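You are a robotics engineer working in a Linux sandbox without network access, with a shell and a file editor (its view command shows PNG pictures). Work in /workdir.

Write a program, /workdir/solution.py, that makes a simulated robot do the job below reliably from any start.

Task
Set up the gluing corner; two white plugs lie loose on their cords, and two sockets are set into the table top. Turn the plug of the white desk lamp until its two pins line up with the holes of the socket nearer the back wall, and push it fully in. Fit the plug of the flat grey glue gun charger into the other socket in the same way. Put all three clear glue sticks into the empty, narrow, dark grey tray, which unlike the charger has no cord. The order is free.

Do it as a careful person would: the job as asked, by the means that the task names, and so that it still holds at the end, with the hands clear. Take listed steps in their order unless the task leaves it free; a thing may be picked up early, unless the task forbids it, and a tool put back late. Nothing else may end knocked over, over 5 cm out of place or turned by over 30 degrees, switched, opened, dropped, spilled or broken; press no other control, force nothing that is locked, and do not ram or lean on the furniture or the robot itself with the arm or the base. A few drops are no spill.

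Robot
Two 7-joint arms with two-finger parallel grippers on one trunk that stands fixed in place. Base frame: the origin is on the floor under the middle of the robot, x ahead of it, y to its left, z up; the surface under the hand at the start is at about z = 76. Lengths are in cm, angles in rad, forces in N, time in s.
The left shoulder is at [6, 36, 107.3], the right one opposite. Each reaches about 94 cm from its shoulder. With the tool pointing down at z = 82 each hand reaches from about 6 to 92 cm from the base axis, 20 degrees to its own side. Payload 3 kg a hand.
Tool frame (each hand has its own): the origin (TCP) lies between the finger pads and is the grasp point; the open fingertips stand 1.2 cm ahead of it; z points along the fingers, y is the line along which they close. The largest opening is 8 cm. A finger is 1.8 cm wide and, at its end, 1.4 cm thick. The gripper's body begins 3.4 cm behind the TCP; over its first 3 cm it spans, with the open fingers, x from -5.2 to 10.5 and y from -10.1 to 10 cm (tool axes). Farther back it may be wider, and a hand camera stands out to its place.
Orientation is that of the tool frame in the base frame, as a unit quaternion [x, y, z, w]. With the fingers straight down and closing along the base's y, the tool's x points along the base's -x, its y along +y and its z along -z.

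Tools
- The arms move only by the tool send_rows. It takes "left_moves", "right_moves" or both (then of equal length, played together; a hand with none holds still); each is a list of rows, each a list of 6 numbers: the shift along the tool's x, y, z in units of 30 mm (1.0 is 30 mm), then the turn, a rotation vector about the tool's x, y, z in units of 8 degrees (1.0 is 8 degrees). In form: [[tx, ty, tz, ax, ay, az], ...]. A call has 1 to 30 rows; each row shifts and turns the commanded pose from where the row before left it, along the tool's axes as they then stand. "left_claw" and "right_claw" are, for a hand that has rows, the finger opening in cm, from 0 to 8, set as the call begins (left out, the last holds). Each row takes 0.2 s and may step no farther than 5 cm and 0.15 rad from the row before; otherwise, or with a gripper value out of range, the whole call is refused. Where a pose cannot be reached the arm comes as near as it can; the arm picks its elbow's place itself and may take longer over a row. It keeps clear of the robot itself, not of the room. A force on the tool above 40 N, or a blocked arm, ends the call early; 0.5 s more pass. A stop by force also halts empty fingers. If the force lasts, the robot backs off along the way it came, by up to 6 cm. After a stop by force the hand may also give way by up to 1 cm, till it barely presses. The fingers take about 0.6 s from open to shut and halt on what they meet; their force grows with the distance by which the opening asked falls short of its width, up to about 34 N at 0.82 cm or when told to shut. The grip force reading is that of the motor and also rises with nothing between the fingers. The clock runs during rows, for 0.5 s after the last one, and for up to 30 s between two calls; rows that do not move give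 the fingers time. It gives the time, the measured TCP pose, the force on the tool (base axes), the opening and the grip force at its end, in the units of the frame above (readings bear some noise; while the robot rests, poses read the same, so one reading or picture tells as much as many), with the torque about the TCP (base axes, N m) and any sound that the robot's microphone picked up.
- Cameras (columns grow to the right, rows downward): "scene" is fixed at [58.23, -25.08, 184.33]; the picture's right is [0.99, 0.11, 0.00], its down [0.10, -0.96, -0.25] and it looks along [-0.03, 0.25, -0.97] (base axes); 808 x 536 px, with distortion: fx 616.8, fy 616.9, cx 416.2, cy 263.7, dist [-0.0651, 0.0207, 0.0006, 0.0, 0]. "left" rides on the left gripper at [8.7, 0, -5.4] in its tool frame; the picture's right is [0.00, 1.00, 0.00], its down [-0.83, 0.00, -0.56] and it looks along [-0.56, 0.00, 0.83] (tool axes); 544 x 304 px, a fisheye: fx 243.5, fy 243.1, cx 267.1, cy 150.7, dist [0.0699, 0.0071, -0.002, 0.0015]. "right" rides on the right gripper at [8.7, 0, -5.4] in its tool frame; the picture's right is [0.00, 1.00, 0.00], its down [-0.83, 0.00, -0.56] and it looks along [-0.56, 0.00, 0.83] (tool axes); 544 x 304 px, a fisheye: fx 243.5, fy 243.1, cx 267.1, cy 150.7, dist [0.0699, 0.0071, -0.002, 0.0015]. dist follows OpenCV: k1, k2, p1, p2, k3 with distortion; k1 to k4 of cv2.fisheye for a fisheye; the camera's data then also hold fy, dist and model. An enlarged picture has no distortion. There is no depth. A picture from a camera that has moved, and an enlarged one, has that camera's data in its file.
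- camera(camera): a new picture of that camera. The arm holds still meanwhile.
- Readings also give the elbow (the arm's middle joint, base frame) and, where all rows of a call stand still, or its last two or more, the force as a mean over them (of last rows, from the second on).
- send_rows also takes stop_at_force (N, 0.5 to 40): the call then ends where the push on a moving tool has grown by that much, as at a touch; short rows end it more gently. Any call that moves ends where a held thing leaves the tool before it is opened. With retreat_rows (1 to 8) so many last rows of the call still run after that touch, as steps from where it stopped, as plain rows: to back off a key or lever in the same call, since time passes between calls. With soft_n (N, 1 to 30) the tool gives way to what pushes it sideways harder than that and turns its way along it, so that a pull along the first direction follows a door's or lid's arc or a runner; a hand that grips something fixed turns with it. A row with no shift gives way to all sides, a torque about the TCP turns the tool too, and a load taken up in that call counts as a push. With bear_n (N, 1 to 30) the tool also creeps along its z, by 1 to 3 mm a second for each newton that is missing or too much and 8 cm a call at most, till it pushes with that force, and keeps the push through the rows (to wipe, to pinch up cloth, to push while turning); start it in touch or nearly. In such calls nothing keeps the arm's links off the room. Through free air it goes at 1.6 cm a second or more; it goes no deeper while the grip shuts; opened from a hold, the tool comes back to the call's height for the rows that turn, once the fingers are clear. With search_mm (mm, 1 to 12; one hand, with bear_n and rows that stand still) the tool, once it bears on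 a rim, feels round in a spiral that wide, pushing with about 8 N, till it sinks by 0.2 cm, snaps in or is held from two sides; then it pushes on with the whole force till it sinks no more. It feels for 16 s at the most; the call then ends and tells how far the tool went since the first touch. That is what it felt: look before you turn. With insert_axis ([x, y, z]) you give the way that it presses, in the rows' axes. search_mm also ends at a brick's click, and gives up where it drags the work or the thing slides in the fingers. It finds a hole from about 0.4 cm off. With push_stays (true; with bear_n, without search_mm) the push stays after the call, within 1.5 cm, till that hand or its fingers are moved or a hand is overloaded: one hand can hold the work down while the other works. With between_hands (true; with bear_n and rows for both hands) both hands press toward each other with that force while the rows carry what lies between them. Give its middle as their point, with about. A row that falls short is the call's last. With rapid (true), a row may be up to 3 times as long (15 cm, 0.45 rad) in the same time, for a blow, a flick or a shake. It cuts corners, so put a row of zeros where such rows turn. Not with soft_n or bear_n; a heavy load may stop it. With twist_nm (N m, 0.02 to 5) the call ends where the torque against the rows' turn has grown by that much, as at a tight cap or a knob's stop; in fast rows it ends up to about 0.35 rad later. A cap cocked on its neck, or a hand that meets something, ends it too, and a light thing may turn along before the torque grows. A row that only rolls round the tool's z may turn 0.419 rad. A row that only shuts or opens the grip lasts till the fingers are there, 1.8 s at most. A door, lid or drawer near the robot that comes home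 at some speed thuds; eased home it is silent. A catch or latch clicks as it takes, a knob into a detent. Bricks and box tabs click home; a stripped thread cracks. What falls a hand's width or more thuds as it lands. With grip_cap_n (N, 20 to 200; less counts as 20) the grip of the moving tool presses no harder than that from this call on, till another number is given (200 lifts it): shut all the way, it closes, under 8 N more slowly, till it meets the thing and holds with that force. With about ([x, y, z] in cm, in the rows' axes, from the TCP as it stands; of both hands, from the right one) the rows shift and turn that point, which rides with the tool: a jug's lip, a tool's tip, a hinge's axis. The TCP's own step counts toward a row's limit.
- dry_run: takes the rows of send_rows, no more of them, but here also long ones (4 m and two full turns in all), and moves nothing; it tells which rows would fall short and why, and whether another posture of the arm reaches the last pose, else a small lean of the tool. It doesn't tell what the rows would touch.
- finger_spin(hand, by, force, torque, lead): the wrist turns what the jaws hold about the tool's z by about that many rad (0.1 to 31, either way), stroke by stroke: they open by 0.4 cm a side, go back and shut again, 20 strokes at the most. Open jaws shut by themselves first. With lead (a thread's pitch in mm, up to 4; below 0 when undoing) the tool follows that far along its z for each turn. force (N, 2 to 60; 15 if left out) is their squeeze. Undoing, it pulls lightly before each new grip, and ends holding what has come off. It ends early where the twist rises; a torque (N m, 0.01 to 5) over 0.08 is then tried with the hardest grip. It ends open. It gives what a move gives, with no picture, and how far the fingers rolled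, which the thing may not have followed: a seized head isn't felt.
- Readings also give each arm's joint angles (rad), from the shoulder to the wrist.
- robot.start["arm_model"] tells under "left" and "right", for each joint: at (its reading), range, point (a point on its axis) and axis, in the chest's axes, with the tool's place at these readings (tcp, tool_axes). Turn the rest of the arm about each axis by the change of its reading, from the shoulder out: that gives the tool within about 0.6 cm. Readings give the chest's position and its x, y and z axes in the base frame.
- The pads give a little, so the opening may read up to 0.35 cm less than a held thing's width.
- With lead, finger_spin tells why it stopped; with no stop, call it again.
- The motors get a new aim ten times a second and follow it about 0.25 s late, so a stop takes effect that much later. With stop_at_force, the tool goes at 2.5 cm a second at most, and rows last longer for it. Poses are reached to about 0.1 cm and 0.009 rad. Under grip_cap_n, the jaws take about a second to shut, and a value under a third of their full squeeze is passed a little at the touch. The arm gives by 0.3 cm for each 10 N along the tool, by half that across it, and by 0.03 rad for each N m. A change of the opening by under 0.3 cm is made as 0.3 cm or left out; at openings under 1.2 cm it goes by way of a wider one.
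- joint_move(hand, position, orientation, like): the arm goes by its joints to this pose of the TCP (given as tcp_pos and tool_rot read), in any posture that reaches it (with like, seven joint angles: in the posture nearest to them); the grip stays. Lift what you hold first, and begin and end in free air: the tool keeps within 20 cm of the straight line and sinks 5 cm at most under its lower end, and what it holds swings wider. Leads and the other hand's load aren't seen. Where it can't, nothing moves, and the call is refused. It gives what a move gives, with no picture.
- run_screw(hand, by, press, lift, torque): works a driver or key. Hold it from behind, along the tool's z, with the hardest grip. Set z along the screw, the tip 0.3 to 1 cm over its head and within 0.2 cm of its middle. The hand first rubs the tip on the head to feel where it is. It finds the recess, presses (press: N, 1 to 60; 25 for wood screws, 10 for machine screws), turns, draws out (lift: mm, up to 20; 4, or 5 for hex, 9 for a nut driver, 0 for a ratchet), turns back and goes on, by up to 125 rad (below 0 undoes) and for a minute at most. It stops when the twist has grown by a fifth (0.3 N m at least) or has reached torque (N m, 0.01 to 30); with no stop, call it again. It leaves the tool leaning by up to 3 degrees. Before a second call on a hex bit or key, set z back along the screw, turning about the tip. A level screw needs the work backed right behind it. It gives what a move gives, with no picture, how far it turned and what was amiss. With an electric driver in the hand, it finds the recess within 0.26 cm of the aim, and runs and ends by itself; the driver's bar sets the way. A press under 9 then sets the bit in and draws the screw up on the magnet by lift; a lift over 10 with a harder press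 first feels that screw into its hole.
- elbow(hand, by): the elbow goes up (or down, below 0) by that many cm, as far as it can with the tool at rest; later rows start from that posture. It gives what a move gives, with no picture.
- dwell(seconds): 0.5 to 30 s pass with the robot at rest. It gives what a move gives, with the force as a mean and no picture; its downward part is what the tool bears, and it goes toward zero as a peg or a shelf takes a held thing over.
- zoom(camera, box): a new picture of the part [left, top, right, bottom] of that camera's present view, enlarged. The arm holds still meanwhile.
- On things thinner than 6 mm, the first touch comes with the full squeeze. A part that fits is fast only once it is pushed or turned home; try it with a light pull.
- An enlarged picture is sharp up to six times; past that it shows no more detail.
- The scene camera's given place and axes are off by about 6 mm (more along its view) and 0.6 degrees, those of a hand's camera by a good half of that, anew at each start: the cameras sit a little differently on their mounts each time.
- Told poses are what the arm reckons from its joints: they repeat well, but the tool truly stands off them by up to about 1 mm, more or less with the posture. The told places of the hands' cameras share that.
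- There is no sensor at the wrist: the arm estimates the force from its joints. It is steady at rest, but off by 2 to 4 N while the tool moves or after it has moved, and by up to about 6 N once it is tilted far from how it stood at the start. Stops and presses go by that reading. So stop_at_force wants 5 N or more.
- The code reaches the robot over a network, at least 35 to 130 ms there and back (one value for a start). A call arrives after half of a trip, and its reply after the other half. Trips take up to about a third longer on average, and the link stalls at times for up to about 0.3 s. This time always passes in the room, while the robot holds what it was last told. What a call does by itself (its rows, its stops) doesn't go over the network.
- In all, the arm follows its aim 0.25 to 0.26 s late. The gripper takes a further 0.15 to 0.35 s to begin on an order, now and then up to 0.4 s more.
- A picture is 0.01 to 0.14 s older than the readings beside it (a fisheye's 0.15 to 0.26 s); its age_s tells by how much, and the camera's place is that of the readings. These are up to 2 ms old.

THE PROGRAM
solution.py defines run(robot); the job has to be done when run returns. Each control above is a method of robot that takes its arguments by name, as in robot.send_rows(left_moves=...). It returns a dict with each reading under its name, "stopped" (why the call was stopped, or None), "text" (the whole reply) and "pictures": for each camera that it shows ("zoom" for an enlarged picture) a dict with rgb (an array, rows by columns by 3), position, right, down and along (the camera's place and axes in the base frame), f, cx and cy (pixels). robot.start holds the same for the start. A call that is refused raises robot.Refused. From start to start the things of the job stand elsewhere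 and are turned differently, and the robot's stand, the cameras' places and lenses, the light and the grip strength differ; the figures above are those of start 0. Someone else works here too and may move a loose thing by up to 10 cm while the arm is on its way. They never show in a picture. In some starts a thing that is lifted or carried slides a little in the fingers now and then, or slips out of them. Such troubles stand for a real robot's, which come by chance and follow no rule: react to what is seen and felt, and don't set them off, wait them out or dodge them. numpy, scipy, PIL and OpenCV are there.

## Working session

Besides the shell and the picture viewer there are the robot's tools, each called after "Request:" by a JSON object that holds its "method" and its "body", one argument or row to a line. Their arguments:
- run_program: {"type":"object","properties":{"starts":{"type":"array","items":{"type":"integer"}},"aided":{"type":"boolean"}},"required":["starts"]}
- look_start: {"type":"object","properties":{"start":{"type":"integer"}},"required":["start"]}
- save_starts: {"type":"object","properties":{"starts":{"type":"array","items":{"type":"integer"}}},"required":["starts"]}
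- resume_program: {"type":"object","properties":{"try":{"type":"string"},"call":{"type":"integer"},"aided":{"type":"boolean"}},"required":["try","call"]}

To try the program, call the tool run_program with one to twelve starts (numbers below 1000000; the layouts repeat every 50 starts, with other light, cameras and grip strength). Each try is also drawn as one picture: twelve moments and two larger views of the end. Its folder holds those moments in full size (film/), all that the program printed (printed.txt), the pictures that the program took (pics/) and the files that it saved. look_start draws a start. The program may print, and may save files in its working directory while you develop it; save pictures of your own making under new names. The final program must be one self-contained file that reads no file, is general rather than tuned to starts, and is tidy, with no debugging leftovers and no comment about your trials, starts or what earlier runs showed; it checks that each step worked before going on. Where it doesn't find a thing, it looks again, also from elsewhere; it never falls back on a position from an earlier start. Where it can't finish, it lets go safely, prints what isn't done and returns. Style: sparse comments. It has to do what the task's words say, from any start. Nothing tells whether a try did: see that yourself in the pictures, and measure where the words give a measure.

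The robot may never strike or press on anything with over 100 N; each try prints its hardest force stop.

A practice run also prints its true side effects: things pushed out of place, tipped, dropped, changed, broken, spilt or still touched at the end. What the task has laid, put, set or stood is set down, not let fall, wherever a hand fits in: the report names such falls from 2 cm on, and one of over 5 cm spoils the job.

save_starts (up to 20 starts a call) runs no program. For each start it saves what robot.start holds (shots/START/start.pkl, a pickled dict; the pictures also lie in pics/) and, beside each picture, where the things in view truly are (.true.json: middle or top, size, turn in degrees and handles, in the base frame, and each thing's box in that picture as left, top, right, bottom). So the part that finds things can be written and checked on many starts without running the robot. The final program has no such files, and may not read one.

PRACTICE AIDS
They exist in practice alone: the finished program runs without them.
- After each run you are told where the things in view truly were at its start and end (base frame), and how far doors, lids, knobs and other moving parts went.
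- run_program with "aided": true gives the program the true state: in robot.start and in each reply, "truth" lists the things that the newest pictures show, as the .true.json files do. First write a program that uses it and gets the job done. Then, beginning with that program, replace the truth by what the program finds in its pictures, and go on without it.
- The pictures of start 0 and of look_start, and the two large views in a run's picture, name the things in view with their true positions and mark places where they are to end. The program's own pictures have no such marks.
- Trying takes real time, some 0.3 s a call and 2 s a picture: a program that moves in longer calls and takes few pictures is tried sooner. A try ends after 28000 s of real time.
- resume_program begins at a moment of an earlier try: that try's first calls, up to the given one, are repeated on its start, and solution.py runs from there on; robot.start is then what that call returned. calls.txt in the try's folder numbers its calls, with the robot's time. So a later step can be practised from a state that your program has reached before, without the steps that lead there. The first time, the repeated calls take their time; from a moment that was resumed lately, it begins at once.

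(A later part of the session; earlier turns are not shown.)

Request:
{"method": "run_program", "body": {
  "starts": [400],
  "aided": true
}}

```text
start 400: the program ran to its end; ended at 275 s after 181 calls; force stops 0; side effects: none; picture: runs/024_start400/film.png
truly, at the start (base frame, cm): glue gun charger plug middle [63.4, -22.7, 78.1], turned 162.0 degrees; socket middle [74.4, -19.5, 75.8], turned -91.0 degrees; craft lamp plug middle [73.6, 0.9, 77.8], turned -162.0 degrees; socket middle [93.9, -20.0, 75.8], turned -91.0 degrees; hot glue stick middle [43.5, 25.6, 76.3], turned -43.0 degrees; glue stick tray top [37.3, -0.1, 76.2], turned -163.0 degrees; hot glue stick middle [50.6, 6.0, 76.3], turned 138.0 degrees; hot glue stick middle [32.9, 17.2, 76.3], turned 34.0 degrees; silicone glue mat middle [59.2, 23.5, 76.1], turned -89.0 degrees; glue gun switch middle [39.2, 49.0, 89.1], slid to 0.0 (shut 0.0, open 0.7); glue gun charger cord middle [65.2, -13.7, 77.2]; cordless glue gun middle [39.1, 45.3, 82.4], turned -91.0 degrees; glue gun charger middle [61.9, -1.2, 77.0], turned -91.0 degrees; glue stick tray middle [37.3, -0.1, 76.9], turned -163.0 degrees; lamp arm middle [86.4, 26.9, 117.2], turned to -60.0 degrees (shut -60.0, open 60.0); jewelled butterfly candle holder middle [61.3, 58.2, 77.8], turned 153.0 degrees
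truly, at the end (base frame, cm): glue gun charger plug middle [74.4, -19.5, 77.2], turned -92.0 degrees; socket middle [74.4, -19.5, 75.8], turned -91.0 degrees; craft lamp plug middle [93.9, -20.0, 77.2], turned -91.0 degrees; socket middle [93.9, -20.0, 75.8], turned -91.0 degrees; hot glue stick middle [38.2, -3.1, 76.6], turned 17.0 degrees; glue stick tray top [37.5, -1.1, 76.2], turned -165.0 degrees; hot glue stick middle [36.6, 0.7, 76.5], turned -165.0 degrees; hot glue stick middle [37.2, -0.2, 76.5], turned 19.0 degrees; glue gun switch middle [39.2, 49.0, 89.1], slid to 0.0 (shut 0.0, open 0.7); cordless glue gun middle [39.1, 45.3, 82.4], turned -91.0 degrees; three-stone rhinestone strip middle [54.1, 63.3, 76.1], turned -145.0 degrees; jewelled butterfly candle holder middle [61.3, 58.2, 77.8], turned 153.0 degrees; four-stone rhinestone strip middle [57.2, 64.0, 76.1], turned 104.0 degrees; four-stone rhinestone strip middle [57.7, 64.3, 76.1], turned 102.0 degrees; four-stone rhinestone strip middle [56.7, 66.0, 76.1], turned 104.0 degrees; four-stone rhinestone strip middle [57.2, 66.3, 76.1], turned 106.0 degrees
truly, parts that move: glue gun switch slides from 0 (shut) to 7 (open) mm: 0 at the start, 0 to 0 on the way, 0 at the end; lamp arm turns from -60 (shut) to 60 (open) degrees: -60 at the start, -60 to -60 on the way, -60 at the end; spray paint button slides from 0 (shut) to 2 (open) mm: -0 at the start, -0 to -0 on the way, -0 at the end; lamp key slides from 0 (shut) to 2 (open) mm: -0 at the start, -0 to -0 on the way, -0 at the end
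Setback (lamp): the thing slipped or was held back
```

Request:
{"method": "run_program", "body": {
  "starts": [408,410,412,413,414,418,419,424,429,446,447,449],
  "aided": true
}}

```text
start 408: the program ran to its end; ended at 322 s after 193 calls; force stops 0; side effects: none; picture: runs/025_start408/film.png
truly, at the start (base frame, cm): glue gun charger plug middle [69.8, -36.8, 78.1], turned 133.0 degrees; socket middle [73.4, -32.0, 75.8], turned -130.0 degrees; craft lamp plug middle [95.3, -40.3, 78.1], turned -136.0 degrees; socket middle [88.3, -44.5, 75.8], turned -130.0 degrees; hot glue stick middle [63.5, 26.9, 76.3], turned -8.0 degrees; glue stick tray top [61.8, 7.3, 76.2], turned -53.0 degrees; hot glue stick middle [66.0, -5.4, 76.3], turned -51.0 degrees; hot glue stick middle [48.2, 19.0, 76.3], turned 51.0 degrees; glue gun charger cord middle [76.3, -30.4, 78.1]; polishing cloth middle [48.3, -58.1, 88.3], its own corners [[46.9, -39.9, 88.3], [30.6, -58.7, 88.3], [49.4, -75.5, 88.3], [65.8, -56.6, 88.4]], 100% lying open; spray paint button middle [72.4, -61.1, 104.4], slid to -0.0 (shut 0.0, open 0.2); silver spray paint middle [72.4, -61.1, 95.8], turned -130.0 degrees; glue stick tray middle [61.8, 7.3, 76.9], turned -53.0 degrees; glue gun charger middle [88.3, -30.0, 77.1], turned -164.0 degrees; spray bottle trigger middle [64.9, -68.4, 110.5], turned to -0.0 degrees (shut 0.0, open 20.0); craft lamp cord middle [91.0, -31.9, 79.8]
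truly, at the end (base frame, cm): glue gun charger plug middle [73.4, -32.0, 77.2], turned -130.0 degrees; socket middle [73.4, -32.0, 75.8], turned -130.0 degrees; craft lamp plug middle [98.0, -38.7, 78.1], turned -118.0 degrees; socket middle [88.3, -44.5, 75.8], turned -130.0 degrees; hot glue stick middle [62.9, 8.1, 76.6], turned -54.0 degrees; glue stick tray top [61.8, 7.3, 76.2], turned -53.0 degrees; hot glue stick middle [61.9, 7.5, 76.6], turned -54.0 degrees; hot glue stick middle [60.6, 6.2, 76.6], turned 126.0 degrees; polishing cloth middle [48.3, -58.1, 88.3], its own corners [[46.9, -39.9, 88.3], [30.6, -58.7, 88.3], [49.4, -75.5, 88.3], [65.8, -56.6, 88.4]], 100% lying open; spray bottle trigger middle [64.9, -68.4, 110.5], turned to -0.0 degrees (shut 0.0, open 20.0); spray bottle middle [62.6, -71.2, 101.5], turned -130.0 degrees; spray paint button middle [72.4, -61.1, 104.4], slid to -0.0 (shut 0.0, open 0.2); silver spray paint middle [72.4, -61.1, 95.8], turned -130.0 degrees; acrylic ice crystal middle [50.8, -85.5, 104.5], turned -166.0 degrees; thread spool middle [50.9, -85.5, 98.6], turned 30.0 degrees; top craft chest drawer middle [37.7, -73.8, 74.9], slid to 0.0 (shut 0.0, open 34.3)
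truly, parts that move: spray paint button slides from 0 (shut) to 2 (open) mm: -0 at the start, -0 to -0 on the way, -0 at the end; spray bottle trigger turns from 0 (shut) to 20 (open) degrees: -0 at the start, -0 to -0 on the way, -0 at the end; lamp key slides from 0 (shut) to 2 (open) mm: -0 at the start, -0 to -0 on the way, -0 at the end; top craft chest drawer slides from 0 (shut) to 343 (open) mm: 0 at the start, 0 to 0 on the way, 0 at the end; second left findings cabinet drawer slides from 0 (shut) to 125 (open) mm: 0 at the start, 0 to 0 on the way, 0 at the end; top left findings cabinet drawer slides from 0 (shut) to 125 (open) mm: 0 at the start, 0 to 0 on the way, 0 at the end
Setback (lamp): the plug is not squarely in the fingers
Setback (lamp): the plug is not squarely in the fingers
Setback (lamp): no grasp was found
Setback (lamp): no grasp was found
Setback (lamp): no grasp was found
Setback (lamp): no grasp was found
Not done: the lamp's plug is not in its socket

start 410: the program ran to its end; ended at 275 s after 161 calls; force stops 0; side effects: none; picture: runs/025_start410/film.png
truly, at the start (base frame, cm): glue gun charger plug middle [47.0, -16.9, 78.1], turned 170.0 degrees; socket middle [76.5, -25.2, 75.8], turned -88.0 degrees; craft lamp plug middle [76.5, -0.6, 78.1], turned 33.0 degrees; socket middle [96.0, -24.5, 75.8], turned -88.0 degrees; hot glue stick middle [44.4, 22.9, 76.3], turned 52.0 degrees; glue stick tray top [26.1, -3.8, 76.2], turned -73.0 degrees; hot glue stick middle [57.0, -33.4, 76.3], turned 180.0 degrees; hot glue stick middle [41.7, -8.4, 76.3], turned 59.0 degrees; silicone glue mat middle [58.7, 16.7, 76.1], turned -86.0 degrees; glue gun charger middle [58.9, -1.7, 77.0], turned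 -159.0 degrees; glue gun charger cord middle [50.7, -9.9, 77.1]; polishing cloth middle [75.4, -61.4, 88.3], its own corners [[62.2, -48.8, 88.3], [62.6, -73.8, 88.3], [87.9, -73.6, 88.3], [87.4, -48.6, 88.4]], 100% lying open; lamp arm middle [85.7, 21.8, 117.2], turned to -60.0 degrees (shut -60.0, open 60.0); glue gun trigger middle [37.2, 39.1, 83.6], slid to -0.0 (shut 0.0, open 0.8); cordless glue gun middle [37.3, 37.2, 82.4], turned -88.0 degrees; glue stick tray middle [26.1, -3.8, 76.9], turned -73.0 degrees
truly, at the end (base frame, cm): glue gun charger plug middle [76.5, -25.2, 77.2], turned -88.0 degrees; socket middle [76.5, -25.2, 75.8], turned -88.0 degrees; craft lamp plug middle [96.0, -24.6, 77.2], turned 92.0 degrees; socket middle [96.0, -24.5, 75.8], turned -88.0 degrees; hot glue stick middle [27.5, -3.5, 76.6], turned 105.0 degrees; glue stick tray top [26.8, -3.6, 76.2], turned -72.0 degrees; hot glue stick middle [26.9, -4.2, 76.6], turned -75.0 degrees; hot glue stick middle [24.7, -4.4, 76.6], turned 108.0 degrees; glue gun trigger middle [37.2, 39.1, 83.6], slid to -0.0 (shut 0.0, open 0.8); cordless glue gun middle [37.3, 37.2, 82.4], turned -88.0 degrees; three-stone rhinestone strip middle [51.2, 56.2, 76.1], turned -142.0 degrees; jewelled butterfly candle holder middle [58.7, 51.5, 77.8], turned 156.0 degrees; four-stone rhinestone strip middle [53.6, 59.1, 76.1], turned 108.0 degrees; four-stone rhinestone strip middle [54.1, 59.4, 76.1], turned 109.0 degrees; three-stone rhinestone strip middle [53.0, 60.8, 76.1], turned 114.0 degrees; four-stone rhinestone strip middle [54.7, 59.6, 76.1], turned 107.0 degrees
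truly, parts that move: lamp arm turns from -60 (shut) to 60 (open) degrees: -60 at the start, -60 to -60 on the way, -60 at the end; glue gun trigger slides from 0 (shut) to 8 (open) mm: -0 at the start, -0 to -0 on the way, -0 at the end; spray paint button slides from 0 (shut) to 2 (open) mm: -0 at the start, -0 to -0 on the way, -0 at the end; lamp key slides from 0 (shut) to 2 (open) mm: -0 at the start, -0 to -0 on the way, -0 at the end; glue gun switch slides from 0 (shut) to 7 (open) mm: 0 at the start, 0 to 0 on the way, 0 at the end

start 412: the program ran to its end; ended at 422 s after 257 calls; force stops 0; side effects: none; picture: runs/025_start412/film.png
truly, at the start (base frame, cm): glue gun charger plug middle [55.8, -25.6, 78.1], turned -24.0 degrees; socket middle [76.0, -22.3, 75.8], turned -94.0 degrees; craft lamp plug middle [91.5, -10.8, 78.1], turned -58.0 degrees; socket middle [95.5, -23.7, 75.8], turned -94.0 degrees; hot glue stick middle [32.7, 11.8, 76.3], turned 53.0 degrees; glue stick tray top [38.5, -1.6, 76.2], turned 64.0 degrees; hot glue stick middle [47.7, -15.9, 76.3], turned -33.0 degrees; hot glue stick middle [32.1, 22.5, 76.3], turned -176.0 degrees; silicone glue mat middle [62.9, 21.4, 76.1], turned -92.0 degrees; lamp arm middle [90.3, 23.4, 117.2], turned to -60.0 degrees (shut -60.0, open 60.0); polishing cloth middle [71.0, -58.2, 88.3], its own corners [[59.2, -44.1, 88.3], [56.9, -69.0, 88.3], [82.0, -71.6, 88.3], [84.3, -46.7, 88.4]], 100% lying open; glue gun charger cord middle [56.9, -26.6, 76.9]; glue gun trigger middle [44.0, 46.0, 83.6], slid to -0.0 (shut 0.0, open 0.8); plain butterfly candle holder middle [92.4, 21.6, 81.4], turned -102.0 degrees; spray paint button middle [92.3, -46.5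, 104.4], slid to -0.0 (shut 0.0, open 0.2); cordless glue gun middle [43.9, 44.1, 82.4], turned -94.0 degrees
truly, at the end (base frame, cm): glue gun charger plug middle [76.0, -22.3, 77.2], turned 86.0 degrees; socket middle [76.0, -22.3, 75.8], turned -94.0 degrees; craft lamp plug middle [95.5, -23.7, 77.2], turned -94.0 degrees; socket middle [95.5, -23.7, 75.8], turned -94.0 degrees; hot glue stick middle [39.5, -2.1, 76.6], turned 66.0 degrees; glue stick tray top [38.3, -1.5, 76.2], turned 63.0 degrees; hot glue stick middle [36.3, -0.4, 76.5], turned 63.0 degrees; hot glue stick middle [37.0, -1.2, 76.6], turned -116.0 degrees; glue gun trigger middle [44.0, 46.0, 83.6], slid to -0.0 (shut 0.0, open 0.8); cordless glue gun middle [43.9, 44.1, 82.4], turned -94.0 degrees; polishing cloth middle [71.0, -58.2, 88.3], its own corners [[59.2, -44.1, 88.3], [56.9, -69.0, 88.3], [82.0, -71.6, 88.3], [84.3, -46.7, 88.4]], 100% lying open; three-stone rhinestone strip middle [59.8, 61.4, 76.1], turned -148.0 degrees; jewelled butterfly candle holder middle [66.8, 56.0, 77.8], turned 150.0 degrees; four-stone rhinestone strip middle [62.5, 64.0, 76.1], turned 101.0 degrees; four-stone rhinestone strip middle [63.1, 64.3, 76.1], turned 103.0 degrees; three-stone rhinestone strip middle [62.1, 65.8, 76.1], turned 108.0 degrees
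truly, parts that move: lamp arm turns from -60 (shut) to 60 (open) degrees: -60 at the start, -60 to -60 on the way, -60 at the end; glue gun trigger slides from 0 (shut) to 8 (open) mm: -0 at the start, -0 to -0 on the way, -0 at the end; spray paint button slides from 0 (shut) to 2 (open) mm: -0 at the start, -0 to -0 on the way, -0 at the end; lamp key slides from 0 (shut) to 2 (open) mm: -0 at the start, -0 to -0 on the way, -0 at the end
Setback (charger): the plug does not go fully in
Setback (charger): the plug does not go fully in

start 413: the program ran to its end; ended at 287 s after 183 calls; force stops 0; side effects: none; picture: runs/025_start413/film.png
truly, at the start (base frame, cm): glue gun charger plug middle [48.8, -25.4, 78.1], turned 39.0 degrees; socket middle [73.3, -28.3, 75.8], turned -95.0 degrees; craft lamp plug middle [79.1, -14.6, 78.1], turned 114.0 degrees; socket middle [92.7, -30.1, 75.8], turned -95.0 degrees; hot glue stick middle [28.2, 9.6, 76.3], turned -121.0 degrees; glue stick tray top [46.7, -2.3, 76.2], turned 23.0 degrees; hot glue stick middle [42.2, -17.6, 76.3], turned 115.0 degrees; hot glue stick middle [28.4, -7.5, 76.3], turned -93.0 degrees; glue stick tray middle [46.7, -2.3, 76.9], turned 23.0 degrees; glue gun charger middle [62.0, -9.2, 77.0], turned -95.0 degrees; silicone glue mat middle [60.9, 15.6, 76.1], turned -93.0 degrees; glue gun charger cord middle [56.9, -23.3, 77.6]; polishing cloth middle [67.6, -64.1, 88.3], its own corners [[56.1, -49.9, 88.3], [53.4, -74.7, 88.3], [78.4, -77.7, 88.3], [81.1, -52.9, 88.4]], 100% lying open; lamp arm middle [88.4, 17.1, 117.2], turned to -60.0 degrees (shut -60.0, open 60.0); spray paint button middle [89.1, -52.9, 104.4], slid to -0.0 (shut 0.0, open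 0.2)
truly, at the end (base frame, cm): glue gun charger plug middle [73.3, -28.3, 77.2], turned 85.0 degrees; socket middle [73.3, -28.3, 75.8], turned -95.0 degrees; craft lamp plug middle [92.7, -30.1, 77.2], turned -95.0 degrees; socket middle [92.7, -30.1, 75.8], turned -95.0 degrees; hot glue stick middle [46.8, -2.9, 76.6], turned -153.0 degrees; glue stick tray top [46.8, -2.4, 76.2], turned 24.0 degrees; hot glue stick middle [46.8, -2.0, 76.6], turned -155.0 degrees; hot glue stick middle [46.1, -0.8, 76.6], turned -157.0 degrees; cordless glue gun middle [42.3, 38.6, 82.4], turned -95.0 degrees; polishing cloth middle [67.6, -64.1, 88.3], its own corners [[56.1, -49.9, 88.3], [53.4, -74.7, 88.3], [78.4, -77.7, 88.3], [81.1, -52.9, 88.4]], 100% lying open; jewelled butterfly candle holder middle [65.4, 50.0, 77.8], turned 149.0 degrees; large rhinestone sheet middle [64.9, 59.8, 76.0], turned -78.0 degrees; tweezers middle [61.8, 68.1, 76.5], turned 2.0 degrees; tweezers leg middle [61.2, 68.5, 76.4], turned to -0.0 degrees (shut 0.0, open 4.0); wax gem picker middle [63.4, 71.5, 76.3], turned -9.0 degrees
truly, parts that move: lamp arm turns from -60 (shut) to 60 (open) degrees: -60 at the start, -60 to -60 on the way, -60 at the end; spray paint button slides from 0 (shut) to 2 (open) mm: -0 at the start, -0 to -0 on the way, -0 at the end; lamp key slides from 0 (shut) to 2 (open) mm: -0 at the start, -0 to -0 on the way, -0 at the end; tweezers leg turns from 0 (shut) to 4 (open) degrees: -0 at the start, -0 to -0 on the way, -0 at the end; glue gun switch slides from 0 (shut) to 7 (open) mm: 0 at the start, 0 to 0 on the way, 0 at the end
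Setback (charger): the thing slipped or was held back

start 414: the program ran to its end; ended at 246 s after 147 calls; force stops 0; side effects: none; picture: runs/025_start414/film.png
truly, at the start (base frame, cm): glue gun charger plug middle [60.0, -14.6, 78.1], turned 160.0 degrees; socket middle [74.1, -22.3, 75.8], turned -88.0 degrees; craft lamp plug middle [72.5, -5.2, 77.8], turned -24.0 degrees; socket middle [93.6, -21.7, 75.8], turned -88.0 degrees; hot glue stick middle [25.0, 23.9, 76.3], turned -36.0 degrees; glue stick tray top [35.4, 6.7, 76.2], turned 174.0 degrees; hot glue stick middle [33.4, -22.4, 76.3], turned -140.0 degrees; hot glue stick middle [25.8, -1.8, 76.3], turned 105.0 degrees; polishing cloth middle [72.8, -58.5, 88.3], its own corners [[59.6, -45.8, 88.3], [59.9, -70.7, 88.3], [85.2, -70.7, 88.3], [84.9, -45.8, 88.4]], 100% lying open; silicone glue mat middle [56.6, 19.8, 76.1], turned -86.0 degrees; glue stick tray middle [35.4, 6.7, 76.9], turned 174.0 degrees; glue gun charger middle [60.6, -4.7, 77.0], turned -88.0 degrees; spray paint button middle [92.8, -44.8, 104.4], slid to -0.0 (shut 0.0, open 0.2); glue gun charger cord middle [63.5, -10.9, 78.5]; lamp arm middle [83.7, 24.7, 117.2], turned to -60.0 degrees (shut -60.0, open 60.0); silver spray paint middle [92.8, -44.8, 95.8], turned -88.0 degrees
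truly, at the end (base frame, cm): glue gun charger plug middle [74.2, -22.3, 77.2], turned -88.0 degrees; socket middle [74.1, -22.3, 75.8], turned -88.0 degrees; craft lamp plug middle [93.6, -21.7, 77.2], turned 92.0 degrees; socket middle [93.6, -21.7, 75.8], turned -88.0 degrees; hot glue stick middle [35.1, 6.5, 76.6], turned -6.0 degrees; glue stick tray top [35.5, 7.4, 76.2], turned 174.0 degrees; hot glue stick middle [35.0, 5.6, 76.6], turned 174.0 degrees; hot glue stick middle [35.4, 7.8, 76.5], turned 174.0 degrees; glue gun switch middle [35.3, 44.3, 89.1], slid to 0.0 (shut 0.0, open 0.7); cordless glue gun middle [35.4, 40.5, 82.4], turned -88.0 degrees; jewelled butterfly candle holder middle [56.9, 54.6, 77.8], turned 156.0 degrees; four-stone rhinestone strip middle [51.9, 62.2, 76.1], turned 107.0 degrees; large rhinestone sheet middle [55.2, 64.2, 76.0], turned -71.0 degrees; polishing cloth middle [72.8, -58.5, 88.3], its own corners [[59.6, -45.8, 88.3], [59.9, -70.7, 88.3], [85.2, -70.7, 88.3], [84.9, -45.8, 88.4]], 100% lying open; tweezers middle [51.2, 72.1, 76.5], turned 9.0 degrees; tweezers leg middle [50.5, 72.5, 76.4], turned to -0.0 degrees (shut 0.0, open 4.0)
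truly, parts that move: spray paint button slides from 0 (shut) to 2 (open) mm: -0 at the start, -0 to -0 on the way, -0 at the end; lamp arm turns from -60 (shut) to 60 (open) degrees: -60 at the start, -60 to -60 on the way, -60 at the end; lamp key slides from 0 (shut) to 2 (open) mm: -0 at the start, -0 to -0 on the way, -0 at the end; glue gun switch slides from 0 (shut) to 7 (open) mm: 0 at the start, 0 to 0 on the way, 0 at the end; tweezers leg turns from 0 (shut) to 4 (open) degrees: -0 at the start, -0 to -0 on the way, -0 at the end

start 418: the program ran to its end; ended at 262 s after 171 calls; force stops 0; side effects: none; picture: runs/025_start418/film.png
truly, at the start (base frame, cm): glue gun charger plug middle [84.7, -25.9, 78.1], turned 154.0 degrees; socket middle [72.8, -25.3, 75.8], turned -132.0 degrees; craft lamp plug middle [80.2, -10.6, 78.1], turned 43.0 degrees; socket middle [87.3, -38.3, 75.8], turned -132.0 degrees; hot glue stick middle [60.5, 19.9, 76.3], turned 35.0 degrees; glue stick tray top [64.9, 10.9, 76.2], turned 72.0 degrees; hot glue stick middle [50.3, 5.8, 76.3], turned -71.0 degrees; hot glue stick middle [61.3, 31.6, 76.3], turned -16.0 degrees; thread spool middle [48.6, -78.1, 98.6], turned 28.0 degrees; thread spool middle [48.6, -78.1, 91.3], turned -132.0 degrees; thread spool middle [42.2, -85.3, 98.6], turned 68.0 degrees; third left findings cabinet drawer middle [50.7, -80.0, 98.2], slid to 0.0 (shut 0.0, open 12.5); thread spool middle [42.2, -85.3, 91.3], turned -92.0 degrees; polishing cloth middle [46.9, -50.7, 88.3], its own corners [[46.1, -32.4, 88.3], [29.1, -50.7, 88.3], [47.5, -68.0, 88.3], [64.4, -49.7, 88.4]], 100% lying open; bottom left findings cabinet drawer middle [50.7, -80.0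, 90.9], slid to 0.0 (shut 0.0, open 12.5); third second findings cabinet drawer middle [44.3, -87.2, 98.2], slid to 0.0 (shut 0.0, open 12.5)
truly, at the end (base frame, cm): glue gun charger plug middle [72.7, -25.3, 77.2], turned 48.0 degrees; socket middle [72.8, -25.3, 75.8], turned -132.0 degrees; craft lamp plug middle [82.2, -15.3, 78.1], turned -9.0 degrees; socket middle [87.3, -38.3, 75.8], turned -132.0 degrees; hot glue stick middle [65.4, 10.8, 76.6], turned 73.0 degrees; glue stick tray top [65.6, 10.7, 76.2], turned 71.0 degrees; hot glue stick middle [67.0, 10.4, 76.6], turned -106.0 degrees; hot glue stick middle [64.4, 10.9, 76.6], turned 73.0 degrees; polishing cloth middle [46.9, -50.7, 88.3], its own corners [[46.1, -32.4, 88.3], [29.1, -50.7, 88.3], [47.5, -68.0, 88.3], [64.4, -49.7, 88.4]], 100% lying open; spray bottle trigger middle [63.2, -61.5, 110.5], turned to -0.0 degrees (shut 0.0, open 20.0); spray bottle middle [60.7, -64.2, 101.5], turned -132.0 degrees; acrylic ice crystal middle [48.5, -78.1, 104.5], turned -168.0 degrees; spray paint button middle [70.8, -54.4, 104.4], slid to -0.0 (shut 0.0, open 0.2); thread spool middle [48.6, -78.1, 98.6], turned 28.0 degrees; silver spray paint middle [70.8, -54.4, 95.8], turned -132.0 degrees; second left findings cabinet drawer middle [50.7, -80.0, 105.5], slid to 0.0 (shut 0.0, open 12.5)
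truly, parts that move: third left findings cabinet drawer slides from 0 (shut) to 125 (open) mm: 0 at the start, 0 to 0 on the way, 0 at the end; bottom left findings cabinet drawer slides from 0 (shut) to 125 (open) mm: 0 at the start, 0 to 0 on the way, 0 at the end; third second findings cabinet drawer slides from 0 (shut) to 125 (open) mm: 0 at the start, 0 to 0 on the way, 0 at the end; spray paint button slides from 0 (shut) to 2 (open) mm: -0 at the start, -0 to -0 on the way, -0 at the end; spray bottle trigger turns from 0 (shut) to 20 (open) degrees: -0 at the start, -0 to -0 on the way, -0 at the end; top craft chest drawer slides from 0 (shut) to 343 (open) mm: 0 at the start, 0 to 0 on the way, 0 at the end; glue gun trigger slides from 0 (shut) to 8 (open) mm: -0 at the start, -0 to -0 on the way, -0 at the end; lamp key slides from 0 (shut) to 2 (open) mm: -0 at the start, -0 to -0 on the way, -0 at the end
Setback (lamp): no grasp was found
Setback (lamp): no grasp was found
Setback (lamp): no grasp was found
Setback (lamp): no grasp was found
Setback (lamp): no grasp was found
Setback (lamp): no grasp was found
Not done: the lamp's plug is not in its socket

start 419: the program ran to its end; ended at 220 s after 140 calls; force stops 0; side effects: none; picture: runs/025_start419/film.png
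truly, at the start (base frame, cm): glue gun charger plug middle [77.1, -20.2, 78.1], turned -79.0 degrees; socket middle [69.0, -33.1, 75.8], turned -129.0 degrees; craft lamp plug middle [81.5, -34.3, 78.1], turned -68.0 degrees; socket middle [84.2, -45.2, 75.8], turned -129.0 degrees; hot glue stick middle [63.6, 14.2, 76.3], turned 28.0 degrees; glue stick tray top [51.5, 18.5, 76.2], turned -44.0 degrees; hot glue stick middle [30.8, -1.8, 76.3], turned 85.0 degrees; hot glue stick middle [55.8, 29.4, 76.3], turned 104.0 degrees; glue stick tray middle [51.5, 18.5, 76.9], turned -44.0 degrees; polishing cloth middle [44.6, -59.8, 88.3], its own corners [[42.8, -41.6, 88.3], [26.9, -60.8, 88.3], [46.1, -77.1, 88.3], [62.0, -57.9, 88.4]], 100% lying open; glue gun charger middle [63.5, -6.0, 77.0], turned -89.0 degrees; silicone glue mat middle [82.9, 10.4, 76.1], turned -126.0 degrees; spray paint button middle [68.7, -62.3, 104.4], slid to -0.0 (shut 0.0, open 0.2); silver spray paint middle [68.7, -62.3, 95.8], turned -129.0 degrees; glue gun charger cord middle [69.5, -17.4, 77.0]; glue gun switch middle [82.4, 42.8, 89.1], slid to 0.0 (shut 0.0, open 0.7)
truly, at the end (base frame, cm): glue gun charger plug middle [69.0, -33.0, 77.2], turned -129.0 degrees; socket middle [69.0, -33.1, 75.8], turned -129.0 degrees; craft lamp plug middle [84.2, -45.2, 77.2], turned -129.0 degrees; socket middle [84.2, -45.2, 75.8], turned -129.0 degrees; hot glue stick middle [51.5, 18.2, 76.5], turned -36.0 degrees; glue stick tray top [51.9, 18.9, 76.2], turned -44.0 degrees; hot glue stick middle [50.3, 17.4, 76.5], turned 136.0 degrees; hot glue stick middle [52.5, 20.0, 76.6], turned 134.0 degrees; polishing cloth middle [44.6, -59.8, 88.3], its own corners [[42.8, -41.6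, 88.3], [26.9, -60.8, 88.3], [46.1, -77.1, 88.3], [62.0, -57.9, 88.4]], 100% lying open; spray paint button middle [68.7, -62.3, 104.4], slid to -0.0 (shut 0.0, open 0.2); spray bottle middle [59.2, -72.6, 101.5], turned -129.0 degrees; silver spray paint middle [68.7, -62.3, 95.8], turned -129.0 degrees; acrylic ice crystal middle [47.7, -87.1, 104.5], turned -165.0 degrees; thread spool middle [47.8, -87.1, 98.6], turned 31.0 degrees; top craft chest drawer middle [34.3, -75.8, 74.9], slid to 0.0 (shut 0.0, open 34.3); second left findings cabinet drawer middle [50.0, -88.9, 105.5], slid to 0.0 (shut 0.0, open 12.5)
truly, parts that move: spray paint button slides from 0 (shut) to 2 (open) mm: -0 at the start, -0 to -0 on the way, -0 at the end; glue gun switch slides from 0 (shut) to 7 (open) mm: 0 at the start, 0 to 0 on the way, 0 at the end; top craft chest drawer slides from 0 (shut) to 343 (open) mm: 0 at the start, 0 to 0 on the way, 0 at the end; lamp key slides from 0 (shut) to 2 (open) mm: -0 at the start, -0 to -0 on the way, -0 at the end; second left findings cabinet drawer slides from 0 (shut) to 125 (open) mm: 0 at the start, 0 to 0 on the way, 0 at the end

start 424: the program ran to its end; ended at 239 s after 136 calls; force stops 0; side effects: none; picture: runs/025_start424/film.png
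truly, at the start (base frame, cm): glue gun charger plug middle [64.5, -22.2, 78.1], turned 12.0 degrees; socket middle [68.1, -34.0, 75.8], turned -130.0 degrees; craft lamp plug middle [80.7, -17.7, 78.1], turned -81.0 degrees; socket middle [83.1, -46.5, 75.8], turned -130.0 degrees; hot glue stick middle [57.6, 30.9, 76.3], turned 121.0 degrees; glue stick tray top [64.8, 21.3, 76.2], turned 68.0 degrees; hot glue stick middle [37.2, -1.4, 76.3], turned 164.0 degrees; hot glue stick middle [66.1, 11.1, 76.3], turned 49.0 degrees; spray paint button middle [67.3, -63.2, 104.4], slid to -0.0 (shut 0.0, open 0.2); glue stick tray middle [64.8, 21.3, 76.9], turned 68.0 degrees; silver spray paint middle [67.3, -63.2, 95.8], turned -130.0 degrees; polishing cloth middle [43.2, -60.4, 88.3], its own corners [[41.7, -42.2, 88.3], [25.5, -61.1, 88.3], [44.5, -77.7, 88.3], [60.7, -58.8, 88.4]], 100% lying open; spray bottle trigger middle [59.9, -70.6, 110.5], turned to -0.0 degrees (shut 0.0, open 20.0); glue gun charger cord middle [65.2, -24.3, 77.5]; spray bottle middle [57.6, -73.4, 101.5], turned -130.0 degrees; glue gun charger middle [69.5, -11.9, 77.0], turned -130.0 degrees
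truly, at the end (base frame, cm): glue gun charger plug middle [68.1, -34.0, 77.2], turned -129.0 degrees; socket middle [68.1, -34.0, 75.8], turned -130.0 degrees; craft lamp plug middle [83.1, -46.5, 77.2], turned 51.0 degrees; socket middle [83.1, -46.5, 75.8], turned -130.0 degrees; hot glue stick middle [63.5, 21.5, 76.6], turned 65.0 degrees; glue stick tray top [64.9, 21.3, 76.2], turned 68.0 degrees; hot glue stick middle [66.9, 20.4, 76.6], turned -113.0 degrees; hot glue stick middle [62.8, 22.3, 76.5], turned 68.0 degrees; polishing cloth middle [43.2, -60.4, 88.3], its own corners [[41.7, -42.2, 88.3], [25.5, -61.1, 88.3], [44.5, -77.7, 88.3], [60.7, -58.8, 88.4]], 100% lying open; spray bottle trigger middle [59.9, -70.6, 110.5], turned to -0.0 degrees (shut 0.0, open 20.0); spray paint button middle [67.3, -63.2, 104.4], slid to -0.0 (shut 0.0, open 0.2); spray bottle middle [57.6, -73.4, 101.5], turned -130.0 degrees; silver spray paint middle [67.3, -63.2, 95.8], turned -130.0 degrees; acrylic ice crystal middle [45.9, -87.8, 104.5], turned -165.0 degrees; thread spool middle [46.0, -87.8, 98.6], turned 30.0 degrees; second left findings cabinet drawer middle [48.2, -89.6, 105.5], slid to 0.0 (shut 0.0, open 12.5)
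truly, parts that move: spray paint button slides from 0 (shut) to 2 (open) mm: -0 at the start, -0 to -0 on the way, -0 at the end; spray bottle trigger turns from 0 (shut) to 20 (open) degrees: -0 at the start, -0 to -0 on the way, -0 at the end; lamp key slides from 0 (shut) to 2 (open) mm: -0 at the start, -0 to -0 on the way, -0 at the end; second left findings cabinet drawer slides from 0 (shut) to 125 (open) mm: 0 at the start, 0 to 0 on the way, 0 at the end; top craft chest drawer slides from 0 (shut) to 343 (open) mm: 0 at the start, 0 to 0 on the way, 0 at the end; top left findings cabinet drawer slides from 0 (shut) to 125 (open) mm: 0 at the start, 0 to 0 on the way, 0 at the end; glue gun trigger slides from 0 (shut) to 8 (open) mm: -0 at the start, -0 to -0 on the way, -0 at the end; glue gun switch slides from 0 (shut) to 7 (open) mm: 0 at the start, 0 to 0 on the way, 0 at the end

start 429: the program ran to its end; ended at 344 s after 187 calls; force stops 0; side effects: none; picture: runs/025_start429/film.png
truly, at the start (base frame, cm): glue gun charger plug middle [79.2, -16.1, 78.1], turned -77.0 degrees; socket middle [76.4, -22.5, 75.8], turned -88.0 degrees; craft lamp plug middle [88.3, -10.4, 78.1], turned -13.0 degrees; socket middle [95.9, -21.9, 75.8], turned -88.0 degrees; hot glue stick middle [35.4, 21.3, 76.3], turned -103.0 degrees; glue stick tray top [43.5, -4.9, 76.2], turned 172.0 degrees; hot glue stick middle [29.5, -24.5, 76.3], turned 66.0 degrees; hot glue stick middle [34.1, 7.3, 76.3], turned -21.0 degrees; silicone glue mat middle [58.8, 19.6, 76.1], turned -86.0 degrees; glue gun charger middle [62.9, -4.9, 77.0], turned -88.0 degrees; lamp arm middle [85.8, 24.5, 117.2], turned to -60.0 degrees (shut -60.0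, open 60.0); plain butterfly candle holder middle [88.0, 22.9, 81.4], turned -96.0 degrees; polishing cloth middle [75.2, -58.7, 88.3], its own corners [[62.0, -46.0, 88.3], [62.3, -70.9, 88.3], [87.6, -70.8, 88.3], [87.2, -45.9, 88.4]], 100% lying open; lamp key middle [87.3, 2.9, 78.0], slid to -0.0 (shut 0.0, open 0.2); glue stick tray middle [43.5, -4.9, 76.9], turned 172.0 degrees; glue gun charger cord middle [70.2, -14.7, 77.2]
truly, at the end (base frame, cm): glue gun charger plug middle [76.4, -22.5, 77.2], turned -88.0 degrees; socket middle [76.4, -22.5, 75.8], turned -88.0 degrees; craft lamp plug middle [92.3, -20.8, 78.5], turned -130.0 degrees; socket middle [95.9, -21.9, 75.8], turned -88.0 degrees; hot glue stick middle [42.8, -5.6, 76.6], turned 167.0 degrees; glue stick tray top [43.5, -4.9, 76.2], turned 171.0 degrees; hot glue stick middle [43.7, -3.4, 76.6], turned -15.0 degrees; hot glue stick middle [43.6, -7.1, 76.6], turned -10.0 degrees; cordless glue gun middle [37.5, 40.2, 82.4], turned -88.0 degrees; three-stone rhinestone strip middle [51.4, 59.0, 76.1], turned -142.0 degrees; jewelled butterfly candle holder middle [59.0, 54.4, 77.8], turned 156.0 degrees; four-stone rhinestone strip middle [54.5, 59.9, 76.1], turned 108.0 degrees; four-stone rhinestone strip middle [53.9, 61.9, 76.1], turned 108.0 degrees; four-stone rhinestone strip middle [54.4, 62.2, 76.1], turned 109.0 degrees; three-stone rhinestone strip middle [53.3, 63.7, 76.1], turned 114.0 degrees; four-stone rhinestone strip middle [54.9, 62.4, 76.1], turned 107.0 degrees
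truly, parts that move: lamp arm turns from -60 (shut) to 60 (open) degrees: -60 at the start, -60 to -60 on the way, -60 at the end; lamp key slides from 0 (shut) to 2 (open) mm: -0 at the start, -0 to -0 on the way, -0 at the end; spray paint button slides from 0 (shut) to 2 (open) mm: -0 at the start, -0 to -0 on the way, -0 at the end; glue gun switch slides from 0 (shut) to 7 (open) mm: 0 at the start, 0 to 0 on the way, 0 at the end
Setback (lamp): the thing cannot be carried there in this grasp
Setback (lamp): no grasp was found
Setback (lamp): no grasp was found
Setback (lamp): no grasp was found
Setback (lamp): no grasp was found
Setback (lamp): no grasp was found
Not done: the lamp's plug is not in its socket

start 446: the program ran to its end; ended at 256 s after 166 calls; force stops 0; side effects: none; picture: runs/025_start446/film.png
truly, at the start (base frame, cm): glue gun charger plug middle [57.7, -32.0, 78.1], turned -123.0 degrees; socket middle [76.6, -27.3, 75.8], turned -91.0 degrees; craft lamp plug middle [84.1, -19.8, 78.1], turned 165.0 degrees; socket middle [96.1, -27.5, 75.8], turned -91.0 degrees; hot glue stick middle [39.3, 10.5, 76.3], turned 130.0 degrees; glue stick tray top [43.8, -6.9, 76.2], turned -91.0 degrees; hot glue stick middle [30.6, -28.6, 76.3], turned 48.0 degrees; hot glue stick middle [36.9, -1.5, 76.3], turned -68.0 degrees; lamp arm middle [87.9, 19.3, 117.2], turned to -60.0 degrees (shut -60.0, open 60.0); silicone glue mat middle [60.7, 15.5, 76.1], turned -88.0 degrees; glue gun charger cord middle [56.1, -24.2, 76.9]; glue gun charger middle [63.3, -11.4, 77.0], turned -132.0 degrees; polishing cloth middle [73.9, -63.4, 88.3], its own corners [[61.2, -50.2, 88.3], [60.6, -75.1, 88.3], [85.8, -76.1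, 88.3], [86.4, -51.1, 88.4]], 100% lying open; plain butterfly candle holder middle [90.0, 17.6, 81.4], turned -99.0 degrees; glue stick tray middle [43.8, -6.9, 76.9], turned -91.0 degrees; lamp key middle [88.5, -2.4, 78.0], slid to -0.0 (shut 0.0, open 0.2)
truly, at the end (base frame, cm): glue gun charger plug middle [76.6, -27.3, 77.2], turned -90.0 degrees; socket middle [76.6, -27.3, 75.8], turned -91.0 degrees; craft lamp plug middle [96.1, -27.4, 77.2], turned -91.0 degrees; socket middle [96.1, -27.5, 75.8], turned -91.0 degrees; hot glue stick middle [44.3, -7.2, 76.6], turned 90.0 degrees; glue stick tray top [43.9, -6.9, 76.2], turned -91.0 degrees; hot glue stick middle [42.2, -6.8, 76.5], turned 89.0 degrees; hot glue stick middle [41.5, -7.2, 76.5], turned -91.0 degrees; glue gun switch middle [40.2, 40.7, 89.1], slid to 0.0 (shut 0.0, open 0.7); glue gun trigger middle [40.2, 38.7, 83.6], slid to -0.0 (shut 0.0, open 0.8); cordless glue gun middle [40.2, 36.9, 82.4], turned -91.0 degrees; three-stone rhinestone strip middle [54.9, 55.2, 76.1], turned -144.0 degrees; jewelled butterfly candle holder middle [62.2, 50.2, 77.8], turned 153.0 degrees; four-stone rhinestone strip middle [58.0, 56.0, 76.1], turned 105.0 degrees; four-stone rhinestone strip middle [57.5, 58.0, 76.1], turned 105.0 degrees; three-stone rhinestone strip middle [57.0, 59.7, 76.1], turned 111.0 degrees
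truly, parts that move: lamp arm turns from -60 (shut) to 60 (open) degrees: -60 at the start, -60 to -60 on the way, -60 at the end; lamp key slides from 0 (shut) to 2 (open) mm: -0 at the start, -0 to -0 on the way, -0 at the end; spray paint button slides from 0 (shut) to 2 (open) mm: -0 at the start, -0 to -0 on the way, -0 at the end; glue gun trigger slides from 0 (shut) to 8 (open) mm: -0 at the start, -0 to -0 on the way, -0 at the end; glue gun switch slides from 0 (shut) to 7 (open) mm: 0 at the start, 0 to 0 on the way, 0 at the end

start 447: the program ran to its end; ended at 257 s after 151 calls; force stops 0; side effects: none; picture: runs/025_start447/film.png
truly, at the start (base frame, cm): glue gun charger plug middle [69.1, -19.1, 78.1], turned 30.0 degrees; socket middle [71.4, -29.8, 75.8], turned -95.0 degrees; craft lamp plug middle [85.5, -19.1, 78.1], turned -15.0 degrees; socket middle [90.8, -31.6, 75.8], turned -95.0 degrees; hot glue stick middle [32.7, 29.7, 76.3], turned -61.0 degrees; glue stick tray top [30.2, 13.0, 76.2], turned -48.0 degrees; hot glue stick middle [29.2, -17.5, 76.3], turned 167.0 degrees; hot glue stick middle [44.7, -2.7, 76.3], turned 43.0 degrees; silicone glue mat middle [59.2, 14.1, 76.1], turned -93.0 degrees; lamp arm middle [86.6, 15.6, 117.2], turned to -60.0 degrees (shut -60.0, open 60.0); glue gun charger cord middle [66.5, -21.6, 76.9]; glue gun charger middle [60.2, -10.6, 77.0], turned -95.0 degrees; glue gun switch middle [41.0, 41.0, 89.1], slid to 0.0 (shut 0.0, open 0.7); polishing cloth middle [65.7, -65.6, 88.3], its own corners [[54.1, -51.3, 88.3], [51.4, -76.1, 88.3], [76.4, -79.2, 88.3], [79.2, -54.4, 88.4]], 100% lying open; glue gun trigger middle [40.8, 39.1, 83.6], slid to -0.0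 (shut 0.0, open 0.8); cordless glue gun middle [40.6, 37.2, 82.4], turned -95.0 degrees
truly, at the end (base frame, cm): glue gun charger plug middle [71.4, -29.8, 77.2], turned -95.0 degrees; socket middle [71.4, -29.8, 75.8], turned -95.0 degrees; craft lamp plug middle [90.8, -31.7, 77.2], turned -96.0 degrees; socket middle [90.8, -31.6, 75.8], turned -95.0 degrees; hot glue stick middle [30.9, 12.8, 76.6], turned -46.0 degrees; glue stick tray top [30.3, 13.1, 76.2], turned -48.0 degrees; hot glue stick middle [30.1, 12.4, 76.6], turned 134.0 degrees; hot glue stick middle [32.0, 14.6, 76.6], turned 132.0 degrees; glue gun switch middle [41.0, 41.0, 89.1], slid to 0.0 (shut 0.0, open 0.7); glue gun trigger middle [40.8, 39.1, 83.6], slid to -0.0 (shut 0.0, open 0.8); cordless glue gun middle [40.6, 37.2, 82.4], turned -95.0 degrees; polishing cloth middle [65.7, -65.6, 88.3], its own corners [[54.1, -51.3, 88.3], [51.4, -76.1, 88.3], [76.4, -79.2, 88.3], [79.2, -54.4, 88.4]], 100% lying open; jewelled butterfly candle holder middle [63.7, 48.6, 77.8], turned 149.0 degrees; four-stone rhinestone strip middle [59.7, 56.7, 76.1], turned 100.0 degrees; four-stone rhinestone strip middle [60.8, 57.1, 76.1], turned 100.0 degrees; large rhinestone sheet middle [63.3, 58.4, 76.0], turned -78.0 degrees
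truly, parts that move: lamp arm turns from -60 (shut) to 60 (open) degrees: -60 at the start, -60 to -60 on the way, -60 at the end; glue gun switch slides from 0 (shut) to 7 (open) mm: 0 at the start, 0 to 0 on the way, 0 at the end; glue gun trigger slides from 0 (shut) to 8 (open) mm: -0 at the start, -0 to -0 on the way, -0 at the end; lamp key slides from 0 (shut) to 2 (open) mm: -0 at the start, -0 to -0 on the way, -0 at the end

start 449: the program ran to its end; ended at 327 s after 171 calls; force stops 0; side effects: none; picture: runs/025_start449/film.png
truly, at the start (base frame, cm): glue gun charger plug middle [71.0, -11.3, 78.1], turned 175.0 degrees; socket middle [75.9, -18.6, 75.8], turned -86.0 degrees; craft lamp plug middle [76.8, 3.4, 78.0], turned -83.0 degrees; socket middle [95.4, -17.3, 75.8], turned -86.0 degrees; hot glue stick middle [42.0, 2.8, 76.3], turned 12.0 degrees; glue stick tray top [28.6, 16.1, 76.2], turned -93.0 degrees; hot glue stick middle [52.2, -20.8, 76.3], turned 21.0 degrees; hot glue stick middle [44.7, 12.8, 76.3], turned 66.0 degrees; silicone glue mat middle [56.9, 22.9, 76.1], turned -84.0 degrees; glue gun charger middle [61.8, -1.4, 77.0], turned -86.0 degrees; polishing cloth middle [75.9, -54.8, 88.3], its own corners [[62.3, -42.5, 88.3], [63.4, -67.5, 88.3], [88.7, -66.5, 88.3], [87.5, -41.6, 88.4]], 100% lying open; glue gun charger cord middle [67.0, -7.0, 79.1]; spray paint button middle [95.3, -40.4, 104.4], slid to -0.0 (shut 0.0, open 0.2); silver spray paint middle [95.3, -40.4, 95.8], turned -86.0 degrees; glue stick tray middle [28.6, 16.1, 76.9], turned -93.0 degrees; lamp arm middle [83.7, 28.7, 117.2], turned to -60.0 degrees (shut -60.0, open 60.0)
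truly, at the end (base frame, cm): glue gun charger plug middle [75.9, -18.5, 77.2], turned -86.0 degrees; socket middle [75.9, -18.6, 75.8], turned -86.0 degrees; craft lamp plug middle [76.8, 3.4, 78.0], turned -83.0 degrees; socket middle [95.4, -17.3, 75.8], turned -86.0 degrees; hot glue stick middle [29.2, 16.1, 76.6], turned 85.0 degrees; glue stick tray top [28.3, 16.1, 76.2], turned -93.0 degrees; hot glue stick middle [28.2, 16.1, 76.5], turned 87.0 degrees; hot glue stick middle [26.0, 16.1, 76.6], turned 87.0 degrees; glue gun trigger middle [34.8, 44.6, 83.6], slid to -0.0 (shut 0.0, open 0.8); cordless glue gun middle [34.9, 42.8, 82.4], turned -86.0 degrees; jewelled butterfly candle holder middle [55.9, 57.6, 77.8], turned 158.0 degrees; three-stone rhinestone strip middle [48.2, 62.1, 76.1], turned -140.0 degrees; four-stone rhinestone strip middle [50.6, 65.0, 76.1], turned 109.0 degrees; four-stone rhinestone strip middle [51.1, 65.4, 76.1], turned 111.0 degrees; four-stone rhinestone strip middle [51.6, 65.6, 76.1], turned 109.0 degrees; three-stone rhinestone strip middle [50.0, 66.8, 76.1], turned 116.0 degrees
truly, parts that move: spray paint button slides from 0 (shut) to 2 (open) mm: -0 at the start, -0 to -0 on the way, -0 at the end; lamp arm turns from -60 (shut) to 60 (open) degrees: -60 at the start, -60 to -60 on the way, -60 at the end; lamp key slides from 0 (shut) to 2 (open) mm: -0 at the start, -0 to -0 on the way, -0 at the end; glue gun trigger slides from 0 (shut) to 8 (open) mm: -0 at the start, -0 to -0 on the way, -0 at the end
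Setback (lamp): no grasp was found
Setback (lamp): no grasp was found
Setback (lamp): no grasp was found
Setback (lamp): no grasp was found
Setback (lamp): no grasp was found
Setback (lamp): no grasp was found
Not done: the lamp's plug is not in its socket
```

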